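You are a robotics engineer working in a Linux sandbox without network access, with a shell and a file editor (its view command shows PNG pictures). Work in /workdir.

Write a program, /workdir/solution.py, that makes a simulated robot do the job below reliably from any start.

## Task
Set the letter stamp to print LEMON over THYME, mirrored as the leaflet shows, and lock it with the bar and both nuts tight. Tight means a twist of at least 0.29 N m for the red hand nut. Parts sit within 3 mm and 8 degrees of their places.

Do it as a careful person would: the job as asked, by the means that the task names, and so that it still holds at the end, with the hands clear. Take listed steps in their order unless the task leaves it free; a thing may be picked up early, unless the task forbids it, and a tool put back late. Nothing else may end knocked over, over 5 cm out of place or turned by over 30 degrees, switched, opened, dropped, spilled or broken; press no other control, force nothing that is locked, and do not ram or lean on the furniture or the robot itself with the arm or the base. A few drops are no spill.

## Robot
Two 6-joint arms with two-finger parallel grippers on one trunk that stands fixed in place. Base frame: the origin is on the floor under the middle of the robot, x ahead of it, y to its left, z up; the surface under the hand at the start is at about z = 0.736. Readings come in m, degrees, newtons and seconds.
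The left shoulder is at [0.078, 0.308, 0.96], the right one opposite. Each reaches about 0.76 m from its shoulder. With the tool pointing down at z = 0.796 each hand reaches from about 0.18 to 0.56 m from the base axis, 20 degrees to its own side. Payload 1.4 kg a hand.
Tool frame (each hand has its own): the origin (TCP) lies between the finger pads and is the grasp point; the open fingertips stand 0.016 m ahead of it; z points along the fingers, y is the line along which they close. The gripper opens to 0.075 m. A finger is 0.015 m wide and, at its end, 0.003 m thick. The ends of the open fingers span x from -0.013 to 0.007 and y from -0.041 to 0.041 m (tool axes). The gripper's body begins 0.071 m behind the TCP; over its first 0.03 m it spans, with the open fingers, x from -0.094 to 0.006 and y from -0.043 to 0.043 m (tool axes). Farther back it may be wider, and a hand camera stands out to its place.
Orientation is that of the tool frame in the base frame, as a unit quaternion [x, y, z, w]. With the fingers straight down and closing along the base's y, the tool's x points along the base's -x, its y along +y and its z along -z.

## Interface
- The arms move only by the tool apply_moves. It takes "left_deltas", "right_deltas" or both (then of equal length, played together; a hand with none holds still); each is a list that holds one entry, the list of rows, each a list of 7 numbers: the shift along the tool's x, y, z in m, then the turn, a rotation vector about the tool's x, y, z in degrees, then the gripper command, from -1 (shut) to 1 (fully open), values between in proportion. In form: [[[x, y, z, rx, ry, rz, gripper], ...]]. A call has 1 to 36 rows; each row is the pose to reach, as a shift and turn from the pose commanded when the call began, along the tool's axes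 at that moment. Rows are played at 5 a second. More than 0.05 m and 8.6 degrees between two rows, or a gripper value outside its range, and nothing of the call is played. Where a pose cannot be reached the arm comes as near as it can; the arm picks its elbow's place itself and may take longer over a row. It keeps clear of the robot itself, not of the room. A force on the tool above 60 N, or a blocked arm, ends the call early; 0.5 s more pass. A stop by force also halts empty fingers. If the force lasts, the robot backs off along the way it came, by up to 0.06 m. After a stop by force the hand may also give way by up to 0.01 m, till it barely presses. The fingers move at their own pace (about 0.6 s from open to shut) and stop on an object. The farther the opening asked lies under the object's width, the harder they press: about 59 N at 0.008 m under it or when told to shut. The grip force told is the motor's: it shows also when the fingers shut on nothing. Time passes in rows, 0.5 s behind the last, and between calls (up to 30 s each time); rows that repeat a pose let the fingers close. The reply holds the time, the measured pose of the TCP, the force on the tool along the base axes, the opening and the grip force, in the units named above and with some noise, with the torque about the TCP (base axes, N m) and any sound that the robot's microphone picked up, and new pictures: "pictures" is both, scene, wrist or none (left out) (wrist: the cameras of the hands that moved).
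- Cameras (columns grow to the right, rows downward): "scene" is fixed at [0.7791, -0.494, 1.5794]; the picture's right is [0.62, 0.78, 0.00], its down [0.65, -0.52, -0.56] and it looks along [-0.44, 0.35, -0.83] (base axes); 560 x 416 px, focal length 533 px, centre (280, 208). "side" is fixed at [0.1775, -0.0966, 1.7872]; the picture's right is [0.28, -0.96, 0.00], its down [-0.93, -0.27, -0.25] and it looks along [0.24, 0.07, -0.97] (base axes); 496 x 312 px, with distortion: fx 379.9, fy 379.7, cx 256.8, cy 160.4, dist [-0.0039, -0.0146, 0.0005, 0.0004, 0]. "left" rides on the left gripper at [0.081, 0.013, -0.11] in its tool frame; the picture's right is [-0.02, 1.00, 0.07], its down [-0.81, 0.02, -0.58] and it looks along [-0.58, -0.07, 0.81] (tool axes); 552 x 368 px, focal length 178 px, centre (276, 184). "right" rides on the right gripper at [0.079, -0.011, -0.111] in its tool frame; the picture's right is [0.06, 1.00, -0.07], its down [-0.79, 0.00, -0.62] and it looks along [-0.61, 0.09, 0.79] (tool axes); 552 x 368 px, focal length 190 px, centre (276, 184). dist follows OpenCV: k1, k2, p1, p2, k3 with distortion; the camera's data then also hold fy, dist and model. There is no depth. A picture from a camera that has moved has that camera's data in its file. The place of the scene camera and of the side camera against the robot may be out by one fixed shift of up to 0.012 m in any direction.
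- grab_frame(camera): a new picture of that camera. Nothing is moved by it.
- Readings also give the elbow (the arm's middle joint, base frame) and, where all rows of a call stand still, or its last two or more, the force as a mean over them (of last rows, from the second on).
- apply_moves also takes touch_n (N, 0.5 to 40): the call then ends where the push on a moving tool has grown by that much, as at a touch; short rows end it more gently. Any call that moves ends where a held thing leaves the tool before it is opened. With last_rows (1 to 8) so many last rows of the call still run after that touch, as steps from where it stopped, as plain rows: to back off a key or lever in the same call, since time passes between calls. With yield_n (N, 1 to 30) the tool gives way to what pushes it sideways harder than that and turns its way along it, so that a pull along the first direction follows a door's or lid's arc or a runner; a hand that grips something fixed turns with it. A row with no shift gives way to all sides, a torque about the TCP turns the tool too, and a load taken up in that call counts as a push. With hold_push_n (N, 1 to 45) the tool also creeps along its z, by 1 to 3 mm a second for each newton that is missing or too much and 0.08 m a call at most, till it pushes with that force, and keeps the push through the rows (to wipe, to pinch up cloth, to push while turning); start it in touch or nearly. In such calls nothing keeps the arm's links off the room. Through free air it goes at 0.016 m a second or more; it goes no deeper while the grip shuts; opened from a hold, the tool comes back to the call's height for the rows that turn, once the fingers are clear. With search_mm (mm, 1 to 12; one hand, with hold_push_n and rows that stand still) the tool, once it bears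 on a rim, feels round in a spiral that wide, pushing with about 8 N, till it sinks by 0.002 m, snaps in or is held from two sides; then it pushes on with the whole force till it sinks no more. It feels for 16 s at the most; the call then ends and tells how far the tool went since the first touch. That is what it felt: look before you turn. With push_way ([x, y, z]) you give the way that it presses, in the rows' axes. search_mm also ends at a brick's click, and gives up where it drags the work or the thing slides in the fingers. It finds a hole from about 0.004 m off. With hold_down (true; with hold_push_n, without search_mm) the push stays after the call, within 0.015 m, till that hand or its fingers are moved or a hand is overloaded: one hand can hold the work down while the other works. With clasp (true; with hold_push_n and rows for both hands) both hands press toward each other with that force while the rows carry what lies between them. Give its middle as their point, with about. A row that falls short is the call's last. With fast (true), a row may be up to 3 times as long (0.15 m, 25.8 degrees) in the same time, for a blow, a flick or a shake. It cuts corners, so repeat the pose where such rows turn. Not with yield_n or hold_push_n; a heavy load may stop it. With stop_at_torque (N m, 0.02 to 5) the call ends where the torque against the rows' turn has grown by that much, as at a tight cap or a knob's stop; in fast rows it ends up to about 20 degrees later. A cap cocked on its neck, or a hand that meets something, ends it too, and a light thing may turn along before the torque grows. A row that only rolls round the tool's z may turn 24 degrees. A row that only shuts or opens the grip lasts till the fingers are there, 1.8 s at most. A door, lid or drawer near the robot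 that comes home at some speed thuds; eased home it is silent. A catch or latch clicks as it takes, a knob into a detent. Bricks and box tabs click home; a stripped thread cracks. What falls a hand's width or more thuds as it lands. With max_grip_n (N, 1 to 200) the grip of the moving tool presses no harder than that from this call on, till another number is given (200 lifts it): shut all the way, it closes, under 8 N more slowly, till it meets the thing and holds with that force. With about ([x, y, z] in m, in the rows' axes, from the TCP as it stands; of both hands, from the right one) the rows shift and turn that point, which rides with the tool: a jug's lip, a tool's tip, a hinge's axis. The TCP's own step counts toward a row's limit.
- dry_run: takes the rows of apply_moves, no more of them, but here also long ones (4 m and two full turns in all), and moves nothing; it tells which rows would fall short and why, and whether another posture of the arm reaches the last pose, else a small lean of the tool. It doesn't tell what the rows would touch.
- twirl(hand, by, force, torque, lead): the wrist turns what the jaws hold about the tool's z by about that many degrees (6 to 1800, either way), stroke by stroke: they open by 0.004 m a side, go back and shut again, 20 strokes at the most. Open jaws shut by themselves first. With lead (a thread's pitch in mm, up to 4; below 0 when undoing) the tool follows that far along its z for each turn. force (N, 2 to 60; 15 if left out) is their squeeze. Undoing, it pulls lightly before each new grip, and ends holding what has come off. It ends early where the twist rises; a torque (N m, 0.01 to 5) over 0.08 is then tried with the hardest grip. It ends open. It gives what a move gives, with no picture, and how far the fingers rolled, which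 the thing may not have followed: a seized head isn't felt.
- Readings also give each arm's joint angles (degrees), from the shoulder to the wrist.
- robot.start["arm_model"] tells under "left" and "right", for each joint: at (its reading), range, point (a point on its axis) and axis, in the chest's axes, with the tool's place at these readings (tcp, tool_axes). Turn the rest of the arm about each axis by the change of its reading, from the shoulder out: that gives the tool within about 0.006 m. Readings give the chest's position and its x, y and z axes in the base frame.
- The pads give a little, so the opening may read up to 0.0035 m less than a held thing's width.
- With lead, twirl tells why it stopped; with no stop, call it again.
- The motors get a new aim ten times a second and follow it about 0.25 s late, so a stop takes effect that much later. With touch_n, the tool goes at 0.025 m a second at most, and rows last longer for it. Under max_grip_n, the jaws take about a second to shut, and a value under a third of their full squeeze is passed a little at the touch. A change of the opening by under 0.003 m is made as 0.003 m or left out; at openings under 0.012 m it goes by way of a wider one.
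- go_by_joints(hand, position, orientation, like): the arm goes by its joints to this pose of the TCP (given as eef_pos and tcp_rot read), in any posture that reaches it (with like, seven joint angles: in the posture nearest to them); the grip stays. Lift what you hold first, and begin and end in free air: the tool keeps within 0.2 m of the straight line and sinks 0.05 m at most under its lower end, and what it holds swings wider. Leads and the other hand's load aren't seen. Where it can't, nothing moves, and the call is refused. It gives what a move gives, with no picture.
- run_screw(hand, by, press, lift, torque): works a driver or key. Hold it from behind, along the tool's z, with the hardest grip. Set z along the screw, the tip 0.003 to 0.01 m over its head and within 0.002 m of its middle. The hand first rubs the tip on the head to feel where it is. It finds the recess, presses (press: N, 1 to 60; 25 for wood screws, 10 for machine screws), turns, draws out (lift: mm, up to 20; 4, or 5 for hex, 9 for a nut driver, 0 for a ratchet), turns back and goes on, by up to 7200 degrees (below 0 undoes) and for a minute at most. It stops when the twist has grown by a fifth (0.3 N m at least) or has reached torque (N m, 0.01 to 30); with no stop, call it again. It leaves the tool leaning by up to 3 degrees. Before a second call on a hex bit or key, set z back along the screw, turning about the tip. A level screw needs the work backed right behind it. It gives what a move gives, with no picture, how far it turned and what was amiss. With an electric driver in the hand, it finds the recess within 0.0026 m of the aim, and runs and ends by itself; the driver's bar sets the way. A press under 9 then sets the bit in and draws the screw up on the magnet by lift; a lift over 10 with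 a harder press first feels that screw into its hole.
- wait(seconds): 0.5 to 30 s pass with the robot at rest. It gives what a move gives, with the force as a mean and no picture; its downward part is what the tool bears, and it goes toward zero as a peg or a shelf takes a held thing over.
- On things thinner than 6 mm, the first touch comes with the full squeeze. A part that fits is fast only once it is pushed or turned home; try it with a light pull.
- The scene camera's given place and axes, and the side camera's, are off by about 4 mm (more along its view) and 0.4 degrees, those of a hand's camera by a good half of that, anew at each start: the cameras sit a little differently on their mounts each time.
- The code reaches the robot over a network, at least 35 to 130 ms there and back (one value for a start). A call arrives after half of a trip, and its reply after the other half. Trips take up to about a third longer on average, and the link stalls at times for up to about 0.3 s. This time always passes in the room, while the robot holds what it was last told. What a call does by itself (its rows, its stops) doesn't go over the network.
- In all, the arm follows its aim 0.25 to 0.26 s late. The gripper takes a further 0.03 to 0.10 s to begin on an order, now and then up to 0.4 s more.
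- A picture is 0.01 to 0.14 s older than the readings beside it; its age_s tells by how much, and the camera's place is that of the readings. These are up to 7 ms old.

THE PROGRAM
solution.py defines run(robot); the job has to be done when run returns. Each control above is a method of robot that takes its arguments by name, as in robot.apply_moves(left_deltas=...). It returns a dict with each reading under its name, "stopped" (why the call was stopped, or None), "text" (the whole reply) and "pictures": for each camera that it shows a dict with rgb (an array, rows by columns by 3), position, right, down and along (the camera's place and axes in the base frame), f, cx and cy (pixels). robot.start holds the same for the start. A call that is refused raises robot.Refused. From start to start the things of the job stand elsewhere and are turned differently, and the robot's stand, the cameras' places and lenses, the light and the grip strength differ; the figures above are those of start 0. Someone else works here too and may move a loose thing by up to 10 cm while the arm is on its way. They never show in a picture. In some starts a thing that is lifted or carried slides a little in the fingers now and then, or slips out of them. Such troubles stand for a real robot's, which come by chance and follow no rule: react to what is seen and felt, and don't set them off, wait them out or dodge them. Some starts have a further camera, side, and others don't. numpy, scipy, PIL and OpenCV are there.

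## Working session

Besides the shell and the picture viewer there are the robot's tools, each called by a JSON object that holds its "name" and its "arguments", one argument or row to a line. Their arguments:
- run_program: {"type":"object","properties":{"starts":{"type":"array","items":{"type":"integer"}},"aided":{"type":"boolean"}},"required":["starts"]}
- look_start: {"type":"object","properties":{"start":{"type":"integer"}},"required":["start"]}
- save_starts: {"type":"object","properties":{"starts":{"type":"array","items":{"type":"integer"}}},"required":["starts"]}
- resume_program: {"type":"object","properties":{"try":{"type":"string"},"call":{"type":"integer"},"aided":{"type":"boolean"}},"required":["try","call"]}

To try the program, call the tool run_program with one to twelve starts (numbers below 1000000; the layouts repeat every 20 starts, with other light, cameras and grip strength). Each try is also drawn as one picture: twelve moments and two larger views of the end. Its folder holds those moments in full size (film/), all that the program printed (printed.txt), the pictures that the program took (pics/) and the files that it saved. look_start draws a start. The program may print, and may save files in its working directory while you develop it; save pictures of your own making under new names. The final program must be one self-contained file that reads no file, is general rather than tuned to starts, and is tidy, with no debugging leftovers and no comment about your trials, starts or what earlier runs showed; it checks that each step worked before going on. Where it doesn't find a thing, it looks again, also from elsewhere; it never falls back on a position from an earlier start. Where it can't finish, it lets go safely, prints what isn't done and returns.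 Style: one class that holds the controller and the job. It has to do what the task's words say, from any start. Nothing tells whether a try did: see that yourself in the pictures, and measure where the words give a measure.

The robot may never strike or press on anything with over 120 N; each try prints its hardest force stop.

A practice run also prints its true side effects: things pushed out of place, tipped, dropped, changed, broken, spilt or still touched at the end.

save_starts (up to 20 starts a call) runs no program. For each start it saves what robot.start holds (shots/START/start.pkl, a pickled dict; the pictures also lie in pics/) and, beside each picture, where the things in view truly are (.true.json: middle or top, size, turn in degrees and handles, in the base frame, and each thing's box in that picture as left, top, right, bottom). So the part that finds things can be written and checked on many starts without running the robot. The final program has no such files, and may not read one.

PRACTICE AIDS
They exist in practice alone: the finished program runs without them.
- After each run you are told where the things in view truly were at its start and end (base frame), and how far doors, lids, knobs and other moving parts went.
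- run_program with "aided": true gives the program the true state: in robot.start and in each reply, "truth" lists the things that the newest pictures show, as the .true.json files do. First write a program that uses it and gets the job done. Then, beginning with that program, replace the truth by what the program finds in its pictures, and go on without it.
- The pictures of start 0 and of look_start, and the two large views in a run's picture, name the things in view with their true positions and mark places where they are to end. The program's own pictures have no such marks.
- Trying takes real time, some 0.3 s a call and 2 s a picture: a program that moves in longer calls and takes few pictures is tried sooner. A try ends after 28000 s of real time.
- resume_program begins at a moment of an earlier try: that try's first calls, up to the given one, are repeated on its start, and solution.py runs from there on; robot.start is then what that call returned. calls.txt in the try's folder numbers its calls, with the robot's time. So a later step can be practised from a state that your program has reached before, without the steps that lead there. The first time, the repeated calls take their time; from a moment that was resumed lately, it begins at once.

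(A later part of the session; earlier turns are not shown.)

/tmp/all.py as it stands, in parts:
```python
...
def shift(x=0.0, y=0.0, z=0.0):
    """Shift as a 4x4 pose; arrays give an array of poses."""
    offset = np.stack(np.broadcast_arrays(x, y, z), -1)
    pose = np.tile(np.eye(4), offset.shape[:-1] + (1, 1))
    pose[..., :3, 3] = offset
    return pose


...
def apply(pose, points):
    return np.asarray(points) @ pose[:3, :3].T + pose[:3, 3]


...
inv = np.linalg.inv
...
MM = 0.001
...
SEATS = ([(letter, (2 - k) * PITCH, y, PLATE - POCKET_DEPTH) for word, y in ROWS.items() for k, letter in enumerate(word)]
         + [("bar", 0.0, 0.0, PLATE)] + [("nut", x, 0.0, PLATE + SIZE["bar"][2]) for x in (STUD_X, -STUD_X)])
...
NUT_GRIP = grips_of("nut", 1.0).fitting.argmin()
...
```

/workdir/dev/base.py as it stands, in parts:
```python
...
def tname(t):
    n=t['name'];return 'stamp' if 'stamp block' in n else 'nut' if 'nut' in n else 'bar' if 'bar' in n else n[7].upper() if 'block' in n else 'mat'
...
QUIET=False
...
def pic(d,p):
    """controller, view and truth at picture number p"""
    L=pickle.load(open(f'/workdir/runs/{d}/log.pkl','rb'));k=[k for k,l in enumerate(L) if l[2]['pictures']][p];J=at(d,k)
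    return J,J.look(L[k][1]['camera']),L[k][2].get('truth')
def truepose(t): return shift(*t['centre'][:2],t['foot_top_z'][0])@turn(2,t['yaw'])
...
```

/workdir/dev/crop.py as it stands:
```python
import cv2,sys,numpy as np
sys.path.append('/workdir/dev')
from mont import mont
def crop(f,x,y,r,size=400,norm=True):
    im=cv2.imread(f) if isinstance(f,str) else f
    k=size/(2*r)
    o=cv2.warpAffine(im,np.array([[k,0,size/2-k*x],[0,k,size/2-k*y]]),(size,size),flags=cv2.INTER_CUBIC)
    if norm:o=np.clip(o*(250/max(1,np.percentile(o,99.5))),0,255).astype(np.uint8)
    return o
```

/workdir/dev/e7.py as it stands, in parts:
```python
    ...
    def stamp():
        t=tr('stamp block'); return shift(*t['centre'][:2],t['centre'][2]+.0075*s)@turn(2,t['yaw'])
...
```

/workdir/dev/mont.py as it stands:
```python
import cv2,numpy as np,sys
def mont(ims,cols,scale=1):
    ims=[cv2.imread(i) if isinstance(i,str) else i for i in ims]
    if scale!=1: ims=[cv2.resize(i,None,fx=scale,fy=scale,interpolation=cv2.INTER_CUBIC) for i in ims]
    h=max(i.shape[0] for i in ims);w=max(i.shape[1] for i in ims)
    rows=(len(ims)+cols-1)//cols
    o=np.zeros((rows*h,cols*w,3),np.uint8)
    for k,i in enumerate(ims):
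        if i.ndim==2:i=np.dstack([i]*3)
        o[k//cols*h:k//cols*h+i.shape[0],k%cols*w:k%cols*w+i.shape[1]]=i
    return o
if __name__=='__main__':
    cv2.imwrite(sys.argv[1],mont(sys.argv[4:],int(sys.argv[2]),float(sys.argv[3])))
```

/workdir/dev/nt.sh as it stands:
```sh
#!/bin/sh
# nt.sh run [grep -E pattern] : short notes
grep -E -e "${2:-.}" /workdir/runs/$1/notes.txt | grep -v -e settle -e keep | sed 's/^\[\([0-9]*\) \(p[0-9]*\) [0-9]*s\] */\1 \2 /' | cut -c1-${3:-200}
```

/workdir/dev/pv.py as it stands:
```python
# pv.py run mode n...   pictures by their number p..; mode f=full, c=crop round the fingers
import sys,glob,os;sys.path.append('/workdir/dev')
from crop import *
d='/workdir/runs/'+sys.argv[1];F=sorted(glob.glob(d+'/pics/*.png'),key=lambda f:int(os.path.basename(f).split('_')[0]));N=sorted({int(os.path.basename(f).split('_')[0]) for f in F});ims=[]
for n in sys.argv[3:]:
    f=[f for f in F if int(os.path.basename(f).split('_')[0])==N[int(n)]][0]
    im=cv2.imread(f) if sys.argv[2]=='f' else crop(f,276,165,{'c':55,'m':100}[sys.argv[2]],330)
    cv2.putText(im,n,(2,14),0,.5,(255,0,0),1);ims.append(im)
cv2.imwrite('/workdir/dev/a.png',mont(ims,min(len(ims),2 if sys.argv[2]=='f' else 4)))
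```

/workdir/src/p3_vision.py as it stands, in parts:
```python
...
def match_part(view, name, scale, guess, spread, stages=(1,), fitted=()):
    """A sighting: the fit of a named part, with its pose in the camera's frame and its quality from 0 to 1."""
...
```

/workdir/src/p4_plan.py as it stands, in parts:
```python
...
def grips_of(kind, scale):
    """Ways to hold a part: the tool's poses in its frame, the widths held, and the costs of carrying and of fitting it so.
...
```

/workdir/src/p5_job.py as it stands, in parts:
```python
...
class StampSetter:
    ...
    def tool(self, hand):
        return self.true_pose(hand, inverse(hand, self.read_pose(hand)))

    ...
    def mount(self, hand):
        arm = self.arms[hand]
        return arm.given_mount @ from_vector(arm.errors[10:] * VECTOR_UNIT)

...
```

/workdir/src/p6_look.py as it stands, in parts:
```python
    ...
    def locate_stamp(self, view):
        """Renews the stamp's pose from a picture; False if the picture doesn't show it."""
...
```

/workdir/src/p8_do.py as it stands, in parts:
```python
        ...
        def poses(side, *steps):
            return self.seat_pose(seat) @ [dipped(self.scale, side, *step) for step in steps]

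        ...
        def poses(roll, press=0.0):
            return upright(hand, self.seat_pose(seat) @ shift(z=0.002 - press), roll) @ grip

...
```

```bash
cd /workdir && sh dev/nt.sh 026_start0 "." 170 | head -90
```

```text
4 p3 near bar 0.02 [[bar 0.98]]
4 p3 at (-10,3,3;2)
6 p4 near bar 0.02 [[bar 0.98]]
6 p4 at (-9,4,4;2)
6 p4 plan bar right cost 1.35 take 1.24 grip 53 slack 0 tilt 0.08 direct
8 p5 confirm bar [0.59 0.32] 0.84 0.71 1 [7.6 1.5 -0.02 0.02 0 0.43]
10 p6 confirm bar [0.66 0.09] 0.77 0.86 1 [0.65 -0.01 -0.05 0.04 0.01 0.69]
12 p6 touch 1.61 pressed 6.61 [-1.2 -2 13.9]
14 p6 grip 14.8 14.96 58.9 [-1 0 1.2]
17 p7 load 0.96 [-0.75 -0.5 -0 -0.09 0.02 0.27]
17 p7 stamp [0.65 0.66] 0.58 [-0.87 0.52 0.57 -0.08 0.12 -0.07]
19 p8 stamp [0.63 0.63] 0.58 [-0.89 0.01 -0.17 0.24 0.56 -0.2]
25 p9 hook 14.55 [3.4 -0.31 11.5 -0.01 8.4 0.19] [8.6 1.4 1.5] true [0.9, 0.4, 11.6] yaw -180 tilt 8[(-25.0, 0)][]
28 p10 lower 0.91 [-1.6 -0.12 0.08 -0.47 0.44 -0.12] [-4.5 -1.4 10] true [-0.5, -1.3, 0.6] yaw -180 tilt 0[(-25.0, 0)][]
34 p11 stamp [0.16] 1 [0.58 0.24 1.7 1.1 -0.71 0]
37 p11 touch -3.83 pressed 1.17 [0.5 0.2 2.7]
38 p11 touch -9.73 pressed -0.73 [-4.3 -2.9 1.4]
39 p11 touch -12.27 pressed 0.73 [-1.8 -1.2 2]
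40 p11 touch -3.88 pressed 1.12 [-0.2 -0.3 2.9]
41 p11 touch -7.42 pressed 1.58 [3.5 1.2 8.2]
42 p11 touch -7.16 pressed 5.84 [-0.3 -1.6 14.1]
43 p12 stamp [0.11 0.73] 0.61 [-11.3 0.16 -1.2 0.64 -0.43 0.61]
43 p12 FITTED [bar 0 0 32] true [-0.5, -1.3, 0.6] yaw -180 tilt 0
46 p13 near nut 0.02 [[nut 0.82]]
46 p13 at (-8,1,3;2)
46 p13 plan nut right cost 0 take 0 grip 15 slack 0 tilt 0 direct
49 p14 confirm nut [0.82 0.83] 0.93 0.94 1 [-1.6 0.88 0 -0 -0 -0.28]
51 p15 confirm nut [0.85 0.85] 0.95 0.99 1 [-0.2 -1.3 0.02 -0 -0 -0.38]
53 p15 touch 0.79 pressed 5.79 [0.6 1.3 23.5]
56 p15 grip 22 23.27 59 [0.55 0 0.97]
59 p16 load 0.52 [-1.4 0.33 -0.08 -0 -0 0]
59 p16 stamp [0.76 0.76] 0.6 [-0.91 0.34 -0.13 0.05 0.75 -0.23]
61 p16 touch 2.66 pressed 7.66 [-0.8 1.2 13.6]
64 p17 stamp [0.63 0.63] 0.54 [0.37 -0.56 -0.35 0.12 0.8 -0.51]
68 p18 hook 0.43 [0.78 -4.4 6.3 -1.9 -0.7 45.9] [-0.7 0.2 14.2] true [6.0, 4.9, 8.9] yaw 170 tilt 2[(-29.0, 0)][]
71 p19 load 0.79 [1.2 -0.4 0.05 -0 -0 0]
71 p19 stamp [0.74 0.68] 0.58 [-2.1 -6.6 0.34 0.16 0.57 -3.1]
73 p19 touch -0.88 pressed 4.12 [-1.6 0.9 7.8]
76 p20 stamp [0.7 0.7] 0.51 [-0.63 -0.19 -0.26 -0.05 0.66 -0.29]
80 p21 hook 0.44 [1.4 -5.6 6.4 -1.9 -0.55 48.5] [-5.7 -0.3 15.4] true [4.1, 5.4, 8.9] yaw 172 tilt 2[(-32.0, 0)][]
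83 p22 load 0.24 [-1.6 0.24 -0.04 -0 -0 0]
83 p22 stamp [0.7 0.58] 0.56 [-2.8 -6.5 0.4 0.15 0.69 -3.3]
85 p22 touch -0.2 pressed 4.8 [2 2.7 12.8]
88 p23 stamp [0.7] 0.48 [-0.25 -0.32 -0.96 0.06 0.66 -0.17]
92 p24 hook 0.26 [0.06 -2.3 6.5 -1.8 -0.82 51] [-5 0.5 15.5] true [3.3, 5.1, 8.9] yaw 173 tilt 2[(-34.0, 0)][]
95 p25 load 0.29 [-1.5 0.24 -0.04 -0 -0 0]
95 p25 stamp [0.59 0.46] 0.53 [-2.6 -5.8 -0.3 -0.22 0.73 -2.6]
97 p25 touch 0.72 pressed 5.72 [-1.4 0.2 12.3]
100 p26 stamp [0.46] 0.45 [-1.5 -0.5 -1.6 -0.25 0.58 -0.88]
104 p27 hook 0.15 [4.1 -4.3 6.6 -1.4 -1.1 54.2] [-4.2 -0.9 17.3] true [7.8, 2.4, 8.9] yaw 176 tilt 2[(-37.0, 0)][]
104 p27 SETBACK a part did not go in
107 p28 load 0.94 [0.72 -0.16 0.03 0.01 -0 -0.01]
109 p28 touch -1.42 pressed 3.58 [1.9 -0.7 11.4]
115 p29 confirm nut [0.83 0.84] 0.93 0.98 1 [1.4 -0.06 0 -0 -0 -0.31]
115 p29 plan nut right cost 0 take 0 grip 15 slack 0 tilt 0.28 direct
117 p30 confirm nut [0.85 0.85] 0.95 0.99 1 [0.22 -0.07 0 -0 0 0.95]
119 p31 confirm nut [0.81 0.84] 0.94 0.98 1 [-1.6 -1.2 0.01 -0.01 -0 -0.17]
121 p31 touch 0.64 pressed 5.64 [0.5 -1.2 25.2]
124 p31 grip 22.4 23.27 58.9 [-0.02 0 0.58]
127 p32 load 0.61 [-1.4 0.23 -0.07 -0.01 -0 0.01]
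127 p32 stamp [0.58 0.4] 0.55 [-2.5 -5.5 -0.86 -0.37 0.6 -1.3]
129 p32 touch 2.72 pressed 7.72 [-0.9 1.8 17.8]
132 p33 stamp [0.51] 0.43 [-1.1 0.37 -2.4 0.1 0.43 -0.81]
136 p34 hook -0.49 [3.2 -3.8 7.1 -1.9 -0.54 55.9] [-4.5 0.2 16.6] true [5.3, 3.1, 8.9] yaw 177 tilt 2[(-39.0, 0)][]
139 p35 load 0.65 [-0.32 -0.16 -0.04 -0.01 0 0.01]
139 p35 stamp [0.63 0.52] 0.48 [-0.23 -5.8 -1.3 0.03 0.56 -1.9]
141 p35 touch 0.66 pressed 5.66 [0.5 1 14.8]
144 p36 stamp [0.56] 0.4 [-1.3 0.24 -2.1 -0.15 0.56 -0.5]
149 p37 hook 0.18 [3.9 -3.7 6.5 -1.3 -1.1 57.8] [-5.3 1.6 19.4] true [5.6, 3.3, 8.9] yaw -180 tilt 2[(-42.0, 0)][]
152 p38 load 0.56 [-0.6 -0.04 -0.06 -0.01 -0 0]
152 p38 stamp [0.67 0.58] 0.46 [-1.4 -4.8 -2.3 -0.27 0.39 -1.5]
154 p38 touch 0.9 pressed 5.9 [1.3 4 14.7]
157 p39 stamp [0.48 0.3 0.3] 0.41 [0.07 -1.1 -2.6 -0.09 0.53 -0.08]
161 p40 hook 0.25 [0.53 -4.3 6.4 -2.1 -0.9 58.8] [-2 0.8 18.9] true [3.9, 5.7, 8.9] yaw -178 tilt 2[(-45.0, 0)][]
164 p41 load 0.74 [1.2 -0.22 -0.03 -0 -0 0.01]
164 p41 stamp [0.68 0.52] 0.45 [0.49 -6.9 -0.63 0.19 0.37 -3.2]
166 p41 touch -1.95 pressed 3.05 [0.3 1.1 10.1]
169 p42 stamp [0.51 0.35 0.35] 0.39 [-1.5 -0.82 -2.4 0.11 0.27 -0.81]
173 p43 hook 0.11 [5.8 -6.9 6.6 -2 -0.5 61.5] [-5.4 0.8 20.6] true [5.9, 4.4, 8.9] yaw -175 tilt 2[(-49.0, 0)][]
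173 p43 SETBACK a part did not go in
176 p44 load 0.83 [0.4 -0.2 0.15 -0 0 -0]
178 p44 touch -1.89 pressed 3.11 [0.3 0.2 7.2]
184 p45 confirm nut [0.83 0.87] 0.97 0.98 1 [-0.67 -0.97 -0 0 0 0.25]
184 p45 plan nut right cost 0 take 0 grip 15 slack 0 tilt 0.22 direct
186 p46 confirm nut [0.87 0.88] 0.97 0.96 1 [0.61 0.89 0 0 -0 0.03]
188 p47 confirm nut [0.87 0.87] 0.97 1 1 [0.39 -0.67 -0.01 -0 0 0.04]
190 p47 touch 0.37 pressed 5.37 [1.6 -1.6 13.2]
192 p47 grip 22.4 23.27 59.3 [-0.12 0 -0.1]
195 p48 load 0.57 [-0.12 -0.44 0.03 -0 -0 0.01]
195 p48 stamp [0.28 0.68] 0.47 [-0.14 -6.9 -0.52 0.21 0.58 -2.6]
```

```bash
cd /workdir && python dev/pv.py 026_start0 c 15 16 17 18 22 28 31 32; cp dev/a.png dev/b.png; cat dev/sn.py
```

```text
exec(open('/workdir/dev/base.py').read())
F=open(f'/workdir/runs/{sys.argv[1]}/snaps.pkl','rb');S=[];ims=[]
try:
    while 1:S.append(pickle.load(F))
except EOFError:pass
for c,t,a,b in [s for s in S if int(sys.argv[2])<=s[0]<=int(sys.argv[3]) and ''.join(sys.argv[4:]) in s[1]][:16]:
    a=a.astype(np.float32);m=np.percentile(a,99.5);ims+=[label(show(a,160,m),str(c)),label(show(b.astype(np.float32),160,m),t)]
cv2.imwrite('/workdir/dev/a.png',mont(ims,8))
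```

View /workdir/dev/b.png

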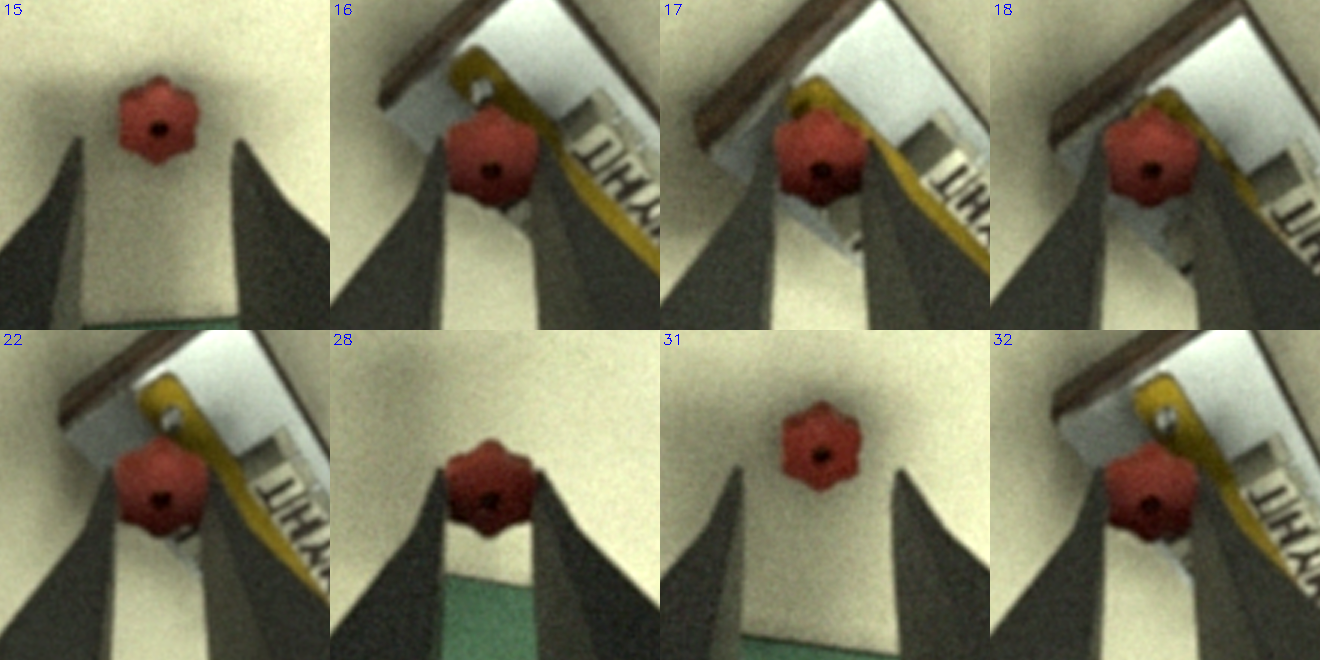

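```bash
cd /workdir && cat > dev/t32.py <<'E'
exec(open('/workdir/dev/base.py').read())
for p in (16,17,18,19,20,22,25,28,32,33,35,38,44):
    J,v,T=pic('026_start0',p);h='right';held=inv(grips_of('nut',J.scale).poses[NUT_GRIP]);o=[]
    red=np.maximum(v.light@np.float32([[1],[-1.5],[0.5]]),0)
    for light in (v.light,0.3+red*np.float32([0.2,-0.5,-0.5])):
        it=SimpleNamespace(**{**vars(v),'pose':J.mount(h),'light':light});m=match_part(it,'nut',J.scale,held,[3,.5,.3,.1,.1,.1],(2,1));o+=[round(m.score,2),(m.pose-held)[:3,3]*1000]
    t=[t for t in T if tname(t)=='stamp'][0];P=truepose(t);P[2,3]=J.table;n=min([t for t in T if tname(t)=='nut'],key=lambda t:-t['centre'][2])
    J.fitted=tuple(SEATS[:11]);J.arms[h].load=SimpleNamespace(name='nut',held=m.pose,width=.022);J.stamp.pose=shift(-.008,.003)@P;QUIET=True
    if p not in(28,44) and J.locate_stamp(v):
        stud=np.array([72,0,49])*J.scale*MM;est=apply(J.tool(h)@m.pose,[0,0,.006])-apply(J.stamp.pose,stud);true=n['centre']-apply(truepose(t),stud*.9278/J.scale)
        o+=['rel err in tool',J.tool(h)[:3,:3].T@(est-true)*1000]
    print(p,*o)
E
python dev/t32.py
```

```text
16 0.49 [-0.32  0.22 -0.06] 0.0 [-0.07  0.04 -0.02] rel err in tool [-0.36 -0.84 -2.73]
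17 0.29 [-0.88 -0.27 -0.01] 0.0 [-0.06  0.03 -0.01] rel err in tool [-0.76 -1.19 -3.38]
18 0.15 [-2.29  0.02 -0.01] 0.0 [-0.11  0.04 -0.01] rel err in tool [-0.12 -0.39 -3.37]
19 0.75 [ 1.04 -0.27  0.11] 0.0 [-0.08  0.04 -0.02] rel err in tool [-0.5   0.11 -2.82]
20 0.25 [-1.49 -0.22 -0.  ] 0.0 [-0.08  0.03 -0.01] rel err in tool [-0.31 -0.46 -3.41]
22 0.18 [-1.54  0.15 -0.05] 0.0 [-0.09  0.03 -0.02] rel err in tool [-0.69 -0.63 -3.28]
25 0.27 [-0.6   0.15 -0.04] 0.0 [-0.07  0.04 -0.02]
28 0.84 [ 1.78 -0.29  0.07] 0.0 [-0.02  0.04 -0.01]
32 0.61 [-1.06  0.18 -0.06] 0.0 [-0.03  0.04 -0.01] rel err in tool [ 0.65 -0.36 -3.6 ]
33 0.78 [-0.56  0.1   0.03] 0.0 [-0.02  0.03 -0.01] rel err in tool [ 0.94 -1.62 -5.1 ]
35 0.65 [-1.08 -0.1  -0.02] 0.0 [-0.04  0.03 -0.01] rel err in tool [ 1.02 -1.51 -4.63]
38 0.59 [-1.55 -0.07 -0.07] 0.0 [-0.03  0.04 -0.01] rel err in tool [ 1.55 -0.77 -4.87]
44 0.83 [-0.5  -0.41  0.27] 0.0 [-0.07  0.05 -0.01]
```

```bash
cd /workdir; ls; wc -l src/*; cat src/p4_plan.py src/p5_job.py
```

```text
__pycache__
dev
pics
runs
shots
solution.py
src
start0
  106 src/p1_geom.py
  122 src/p2_shapes.py
  311 src/p3_vision.py
  162 src/p4_plan.py
  198 src/p5_job.py
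  270 src/p6_look.py
  150 src/p7_plan.py
  364 src/p8_do.py
 1683 total

# ---------------------------------------------------------------- arm errors and planning

# How far the readings may be off: six joint zeros, sag of four joints (degrees), the camera's mount (mm, degrees).
ERROR_SPREAD = np.array([2, 2, 2, 3, 3, 3, 1, 1.5, 1.5, 1, 2.5, 2.5, 2.5, 0.25, 0.25, 0.25])
JOINT_FRICTION = np.array([0.03, 0.25, 0.0, 0.5, 0.5, 0.55])
JOINT_DELAY = np.array([0, 0, 0, 0.45, 0.45, 0.45])
VECTOR_UNIT = np.array([MM, MM, MM, 1, 1, 1])
PAD = 0.010
HAND_OUTLINE = np.array([(x, side * y, z) for side in (-1, 1) for x, y, z in (
    (-0.094, 0.047, -0.066), (-0.094, 0.047, -0.1), (0.015, 0.047, -0.066), (0.097, 0.027, -0.095), (0.097, 0.027, -0.125))])


def joint_error(errors, joints):
    """True less read joint angles: a fixed part, and a part that grows with the lever of the arm's weight."""
    q = np.radians(np.moveaxis(joints, -1, 0))
    tool, forearm = -np.sin(q[1] + q[2] + q[3]), np.sin(q[1] + q[2] - 0.24)
    levers = [0 * tool, np.sin(q[1]) + 0.5 * forearm + 0.2 * tool - 1.2, forearm + 0.4 * tool - 1, tool, np.cos(q[4]), 0 * tool]
    return errors[:6] + np.stack(levers, -1) * np.pad(errors[6:10], 1)


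def grid(*axes):
    return [axis.ravel() for axis in np.meshgrid(*axes, indexing="ij")]


def strain(joints):
    """Cost of a posture: it grows near the joints' ends and with a straight elbow, and is infinite beyond."""
    room = np.minimum(joints - JOINT_LOW, JOINT_HIGH - joints) / [10, 10, 30, 6, 20, 12]
    return np.where((room > 0).all(-1), (np.maximum(1 - room, 0)**2).sum(-1), np.inf)


def box_points(low, high, step):
    """Points on the faces of a box."""
    points = np.stack(grid(*(np.linspace(a, b, int((b - a) / step) + 2) for a, b in zip(low, high))), 1)
    return points[((points == low) | (points == high)).any(1)]


def gripper_points(opening):
    """Points on the fingers, the body and the camera of a hand, in its tool frame."""
    parts = [box_points((-0.094, -0.047, -0.1), (0.012, 0.047, -0.066), 0.02),
             box_points((0.067, -0.027, -0.125), (0.097, 0.027, -0.095), 0.02)]
    for side in (-1, 1):
        tip, pad, root = finger_corners(side, opening).reshape(3, 4, 3)
        rings = np.concatenate([np.linspace(tip, pad, 3, endpoint=False), np.linspace(pad, root, 8)])
        parts += [rings.reshape(-1, 3), (rings[:, :2] + rings[:, 2:]).reshape(-1, 3) / 2]
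    return np.concatenate(parts)


def lowest(poses, points):
    """Height of the lowest of the points that ride with each pose."""
    return (poses[..., 2, :3] @ points.T).min(-1) + poses[..., 2, 3]



def ease(count):
    """Shares of a way from 0 to 1, in steps that begin and end gently."""
    return (1 - np.cos(np.linspace(0, np.pi, count + 1))) / 2


def between(begin, end, shares):
    step = to_vector(inv(begin) @ end)
    return np.array([begin @ from_vector(share * step) for share in shares])


def carry_points(poses, points):
    """The points that ride with each of the poses."""
    return points @ np.swapaxes(poses[..., :3, :3], -1, -2) + poses[..., None, :3, 3]


def gap(points, pose, size):
    """Distance from points to a box that stands on the origin of `pose`; below zero inside it."""
    beyond = abs(apply(inv(pose), points) - [0, 0, size[2] / 2]) - size / 2
    return norm(np.maximum(beyond, 0), axis=-1) + np.minimum(beyond.max(-1), 0)


def nearest_turn(name, pose, like):
    """Of the poses in which a part looks the same, the one that is turned most like another."""
    poses = pose @ turn(2, np.arange(0, 360, SYMMETRY.get(name, 360)))
    return poses[(poses[:, :3, :3] * like[:3, :3]).sum((1, 2)).argmax()]


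def along_ray(pose, eye, rise):
    """A pose that is slid along its line of sight until it has risen by that much."""
    ray = (pose - eye)[:3, 3]
    return shift(*ray * rise / min(ray[2], -0.5 * norm(ray))) @ pose


def alike(thing, other, tolerance):
    """Whether two readings show the same part in about the same pose."""
    change = to_vector(inv(other.pose) @ nearest_turn(thing.name, thing.pose, other.pose))
    return thing.name == other.name and norm(change[:3]) < tolerance and norm(change[3:]) < 15


def dipped(scale, side, across, along, height, share=1.0, yaw=0.0):
    """Pose against its seat of a block that is tilted to dip one corner of its foot.

    The corner's place is given in mm from the pocket's corner under it: inward, and up from the rim.
    """
    corner = np.multiply([-SIZE["block"][0] / 2, side * SIZE["block"][1] / 2, 0], scale * MM)
    place = corner + np.multiply([across, -side * along, POCKET_DEPTH * scale + height], MM)
    return turn(2, yaw) @ shift(*place) @ turn(1, -15 * share) @ turn(0, -9.5 * side * share) @ shift(*-corner)


def hooked(place, hole, along, aside, height, pitch=0.0, yaw=0.0):
    """Pose of a part that is tilted about its hole, which lies at `hole` on its x; the offsets from `place` are in mm."""
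    return place @ shift(along * MM, aside * MM, height * MM) @ turn(2, yaw) @ turn(1, pitch) @ shift(-hole)


def tween(*steps):
    """Values for each row, from steps that give the row at which they are reached and then the values."""
    rows, *columns = np.transpose(steps)
    return np.transpose([np.interp(np.arange(rows[-1] + 1), rows, column) for column in columns])


def wobble(steps, amplitudes, period):
    """Adds a swing that dies away at both ends."""
    rows = np.arange(len(steps))
    return steps + np.outer(np.sin(2 * np.pi * rows / period) * np.minimum(rows, rows[::-1]).clip(0, 5) / 5, amplitudes)


# The ways of a block into its pocket (arguments of dipped), of a hole onto a stud and of the bar down (of hooked).
INSERTION = tween((0, 4, 4.5, 3, 1, 0), (4, 4, 4.5, -4.5, 1, 0), (12, 1, -8, -4.5, 1, 0), (20, -7, -6, -5.5, 1, 0),
                  (36, -5, -6, -8, 0, 0), (40, -3, -3, -10, 0, 2), (44, 3, 2, -10, 0, -2), (48, 0, 0, -13, 0, 0))
HOOKING = wobble(tween((0, 6, 0, 3, 12, 0), (4, 6, 0, -3.5, 12, 0), (36, -10, 0, -4.5, 12, 0)), [0, 2.5, 0, 0, 0], 9)
LOWERING = wobble(tween((0, 0, 0, -12, 9, 0), (25, -1, 0, -10, 1, 0), (60, -1, 0, -21, -3, 0), (66, 0, 0, -21, 0, 0)),
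                  [0, 0, 0, 0, 2.5], 9)


def upright(hand, poses, roll=0.0):
    """Level poses in the same places, turned so that the wrist of a hand on a nut there is rolled that far."""
    level = turn(2, heading((poses[..., :3, 3] - ARM_BASE[hand]).T) - 90 - roll)
    level[..., :3, 3] = poses[..., :3, 3]
    return level


@lru_cache(maxsize=None)
def grips_of(kind, scale):
    """Ways to hold a part: the tool's poses in its frame, the widths held, and the costs of carrying and of fitting it so.

    A lean above zero tips the hand toward its camera. A block is held off-centre, so that the fingers miss its neighbour.
    """
    leans, back = [-50, -40, -30, -20, -10, 0, 10, 20, 30, 38, 44, 49], 0
    if kind == "block":
        x, yaw, lean = grid([0], range(0, 360, 90), range(-90, 91, 10))
        z, width, cost = STEM - 6, np.where(yaw % 180, *STEM_SIZE), 0 * x
        usable = [(yaw == 0) & (abs(lean - 20) <= 10), (yaw == 180) & (abs(lean) <= 20)]
        fitting = np.select(usable, [((lean - 15) / 15)**2, (lean / 20)**2], np.inf)
        back = np.select(usable, [10 - 0.18 * lean, -3.5 - 0.1 * lean]) * MM
    elif kind == "nut":
        x, yaw, lean, back = grid([0], [90], leans, [0, 0.004, 0.008])
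        z, width, cost = 9.5, SIZE["nut"][0] + 0 * x, (back / 0.003)**2
        fitting = np.where((lean == 0) & (back == 0), 0, np.inf)
    elif kind == "bar":
        x, yaw, lean = grid([-62, -30, 0, 30, 62], [0], leans)
        z, width, cost = 7.5, SIZE["bar"][1] + 0 * x, abs(x) / 50
        fitting = np.where((x == 62) & (abs(lean - 5) <= 15), ((lean - 5) / 15)**2, np.inf)
    else:
        x, yaw, lean = grid([-STUD_X, STUD_X], [yaw for yaw in range(0, 360, 15) if abs(yaw % 180 - 90) <= 45], leans)
        z, width, cost = PLATE + 9, 5 + 0 * x, ((yaw % 180 - 90) / 25)**2
        fitting = cost
    poses = shift(x * scale * MM, 0, z * scale * MM) @ turn(2, yaw) @ shift(-back) @ turn(1, -lean) @ DOWN @ shift(z=-PAD)
    return SimpleNamespace(poses=poses, widths=width * scale * MM, carrying=cost, fitting=fitting)


# ---------------------------------------------------------------- the controller and the job

OPEN, SHUT = 0.075, 0.0
FINGER_ROOM = 0.016
ROUGH_TABLE_HEIGHT = 0.736
TRAVEL_HEIGHT = 0.072
TRUNK_FRONT = 0.15
GROUND_CELL = 0.004
RELAY_COST = 4.0
TIGHT = 0.42
NUT_GRIP = grips_of("nut", 1.0).fitting.argmin()
PARK = {hand: shift(0.28, 1.15 * ARM_BASE[hand][1], 0.95) @ DOWN for hand in HANDS}


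class StampSetter:
    """A step that meets a setback raises InterruptedError and is begun again; RuntimeError gives the job up."""

    def __init__(self, robot):
        self.robot, self.reply = robot, robot.start
        self.table, self.scale = ROUGH_TABLE_HEIGHT, 1.0
        self.things, self.fitted, self.arms = [], (), {}
        self.stamp = self.berth = self.ground = self.middle = self.limits = None
        for hand in HANDS:
            mount = inv(self.read_pose(hand)) @ camera_pose(robot.grab_frame(camera=hand)["pictures"][hand])
            self.arms[hand] = SimpleNamespace(aim=self.read_pose(hand), opening=OPEN, given_mount=mount, parked=False,
                                              errors=np.zeros(len(ERROR_SPREAD)), load=None, failed_grasps=[])

    # ------------------------------------------------------------ readings

    def read_pose(self, hand):
        pose = shift(*self.reply[hand + "_eef_pos"])
        pose[:3, :3] = Rotation.from_quat(self.reply[hand + "_tcp_rot"]).as_matrix()
        return pose

    def true_pose(self, hand, joints):
        return forward(hand, joints + joint_error(self.arms[hand].errors, joints))

    def tool(self, hand):
        return self.true_pose(hand, inverse(hand, self.read_pose(hand)))

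    def joints_for(self, hand, poses):
        joints, errors = inverse(hand, poses), self.arms[hand].errors
        return joints - joint_error(errors, joints - joint_error(errors, joints))

    def mount(self, hand):
        arm = self.arms[hand]
        return arm.given_mount @ from_vector(arm.errors[10:] * VECTOR_UNIT)

    def size_of(self, name):
        return np.multiply(SIZE[kind_of(name)], self.scale * MM)

    def corners_of(self, name, margin=0.0):
        length, width, height = self.size_of(name)
        return np.array([(*p, z) for p in rectangle(length + 2 * margin, width + 2 * margin) for z in (-margin, height + margin)])

    def seat_pose(self, seat, stamp=None):
        return (self.stamp.pose if stamp is None else stamp) @ shift(*np.multiply(seat[1:], self.scale * MM))

    def look(self, hand):
        """A picture from a hand's camera, without the fingers and the gripper's body."""
        tool, opening = self.tool(hand), self.reply[hand + "_opening"]
        view = make_view(self.robot.grab_frame(camera=hand)["pictures"][hand], tool @ self.mount(hand))
        body = list(product((-0.09, 0.014), (-0.048, 0.048), (-0.066, -0.16)))
        for corners in (finger_corners(-1, opening), finger_corners(1, opening), body):
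            hide(view, apply(tool, corners))
        view.hand, view.joints = hand, inverse(hand, self.read_pose(hand))
        return view

    # ------------------------------------------------------------ moving

    def play(self, hand, joints, **options):
        """Runs through rows of joint angles; False if one of the stops in `options` ended them early."""
        arm = self.arms[hand]
        poses = forward(hand, np.clip(joints, JOINT_LOW - 4, JOINT_HIGH + 4))
        for first in range(0, len(poses), 36):
            part = poses[first:first + 36]
            rows = [[*row, 2 * arm.opening / OPEN - 1] for row in to_vector(inv(arm.aim) @ part).tolist()]
            self.reply = self.robot.apply_moves(**{hand + "_deltas": [rows]}, fast=not options, **options)
            ended = self.reply["stopped"] or "out of reach" in self.reply["text"]
            arm.aim, arm.parked = self.read_pose(hand) if ended else part[-1], False
            if arm.load and self.reply[hand + "_opening"] < 0.4 * arm.load.width:
                raise InterruptedError("the load slipped out")
            if ended and not options:
                raise InterruptedError(self.reply["stopped"] or "out of reach")
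            if ended:
                return False
        return True

    def set_fingers(self, hand, opening):
        """Opens or shuts the fingers, with the arm's aim eased to where the arm is."""
        arm, joints = self.arms[hand], inverse(hand, self.read_pose(hand))
        if norm((arm.aim - self.read_pose(hand))[:3, 3]) > 0.002 and opening > arm.opening:
            self.play(hand, [joints])
        arm.opening = opening
        self.play(hand, [joints, joints])

    def follow(self, hand, poses, **options):
        """Moves the tool through poses; each joint's aim leads by what its friction and its delay (in rows) hold it back."""
        joints = self.joints_for(hand, np.concatenate([[self.tool(hand)], poses, poses[-1:]]))
        steps = np.diff(joints, axis=0)
        lead = JOINT_FRICTION * np.clip(steps[:-1] / 0.002, -1, 1) + JOINT_DELAY * steps[1:]
        return self.play(hand, joints[1:-1] + lead, **options)

    def glide(self, hand, *goals, speed=0.06):
        """Moves the tool along straight lines."""
        lines = []
        for begin, end in zip((self.tool(hand), *goals), goals):
            way = norm(to_vector(inv(begin) @ end) * [1, 1, 1, MM, MM, MM])
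            lines.append(between(begin, end, ease(round(2.5 + 5 * way / speed))[1:]))
        self.follow(hand, np.concatenate(lines))

    def settle(self, hand, goal, tolerance=0.001):
        """Brings the tool to a pose in free air as closely as the joints allow."""
        for _ in range(3):
            q0 = inverse(hand, self.read_pose(hand))  #dev
            self.glide(hand, goal)
            note("  settle", (goal - self.tool(hand))[:3, 3] * 1000, "dq", self.joints_for(hand, goal) - q0, "res", self.joints_for(hand, goal) - inverse(hand, self.read_pose(hand)))
            if norm((goal - self.tool(hand))[:3, 3]) < tolerance:
                break

    def riding_points(self, hand):
        """Outermost points of a hand and of its load, in the tool's frame."""
        arm = self.arms[hand]
        parts = [HAND_OUTLINE, finger_corners(-1, arm.opening), finger_corners(1, arm.opening)]
        if arm.load:
            parts.append(apply(arm.load.held, self.corners_of(arm.load.name)))
        return np.concatenate(parts)

    def raised(self, hand, pose):
        """The pose above this one from which a hand may travel; where reach is short, it lies nearer to the shoulder."""
        rise = max(0.0, self.table + TRAVEL_HEIGHT - lowest(pose, self.riding_points(hand)))
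        inward = (ARM_BASE[hand] - pose[:3, 3])[:2]
        poses = shift(*np.outer(inward / norm(inward), np.arange(0, 0.1, 0.004)), rise) @ pose
        return poses[within_limits(self.joints_for(hand, poses)).argmax()]

    def rise(self, hand):
        tool = self.tool(hand)
        above = self.raised(hand, tool)
        if norm((above - tool)[:2, 3]) > 0.005 and above[2, 3] - tool[2, 3] > 0.03:
            self.glide(hand, shift(z=0.03) @ tool, above, speed=0.1)
        elif above[2, 3] - tool[2, 3] > 0.005:
            self.glide(hand, above, speed=0.1)

    def travel(self, hand, goal):
        """Goes by the joints to a pose in free air, sinking no lower than the straight line would."""
        if goal is not PARK[hand]:
            self.park(HANDS[hand == "left"])
        self.rise(hand)
        begin, end = inverse(hand, self.arms[hand].aim), self.joints_for(hand, goal)
        for count in range(2, 80):
            share = ease(count)
            poses = self.true_pose(hand, begin + share[:, None] * (end - begin))
            low = lowest(poses, self.riding_points(hand))
            poses[:, 2, 3] += np.maximum(low[0] + share * (low[-1] - low[0]) - low, 0)
            steps = to_vector(inv(poses[:-1]) @ poses[1:])
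            if max(norm(steps[:, :3], axis=1).max() / 0.05, norm(steps[:, 3:], axis=1).max() / 21) < min(count / 7, 1)**2:
                break
        self.play(hand, self.joints_for(hand, np.concatenate([poses[1:], poses[-1:]])))

    def move_over(self, hand, pose):
        self.travel(hand, self.raised(hand, pose))

    def park(self, hand):
        if not self.arms[hand].parked:
            self.travel(hand, PARK[hand])
            self.arms[hand].parked = True

    def in_bounds(self, hand, poses):
        """Whether the hand keeps off the trunk, the other hand, the table and whatever stands round the things."""
        x, y, z = np.moveaxis(carry_points(poses, HAND_OUTLINE), -1, 0)
        far, right, left = self.limits
        return ((x > TRUNK_FRONT) & (x < far + 0.3 * (z - self.table)) & (y > right) & (y < left)
                & (y * np.sign(ARM_BASE[hand][1]) > -0.22) & (z > self.table)).all(-1)

    def view_from_above(self, hands, spot, distance, floor, roll=None):
        """A picture of a spot by the hand that is best placed, with no part of it under `floor`; None if out of reach."""
        tilts, rolls, ahead, aside = grid(range(-20, 61, 10), range(-100, 101, 20), (5, 15, 25), range(-45, 46, 15))
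        choices = []
        for hand in hands:
            poses = turn(2, heading(spot - ARM_BASE[hand])) @ turn(1, -tilts) @ turn(2, rolls) @ DOWN
            rays = (poses @ turn(1, -ahead) @ turn(0, aside))[:, :3, 2]
            poses[:, :3, 3] = spot - poses[:, :3, :3] @ self.mount(hand)[:3, 3]
            away = (self.table + floor - lowest(poses, self.riding_points(hand))) / np.maximum(-rays[:, 2], 1e-3)
            away = np.maximum(away, distance)
            poses[:, :3, 3] -= rays * away[:, None]
            change = rolls - (-inverse(hand, self.arms[hand].aim)[5] if roll is None else roll)
            cost = (5 * away + 5 * (1 + rays[:, 2]) + abs(change) / 120 + (aside / 60)**2 + ((ahead - 15) / 25)**2
                    + 0.2 * strain(self.joints_for(hand, poses)) + np.where(self.in_bounds(hand, poses), 0, np.inf))
            choices.append((cost.min(), hand, poses[cost.argmin()]))
        cost, hand, pose = min(choices)
        if np.isinf(cost):
            return None
        self.rise(hand)
        self.arms[hand].opening = SHUT if self.arms[hand].load else OPEN
        self.travel(hand, pose)
        return self.look(hand)
```

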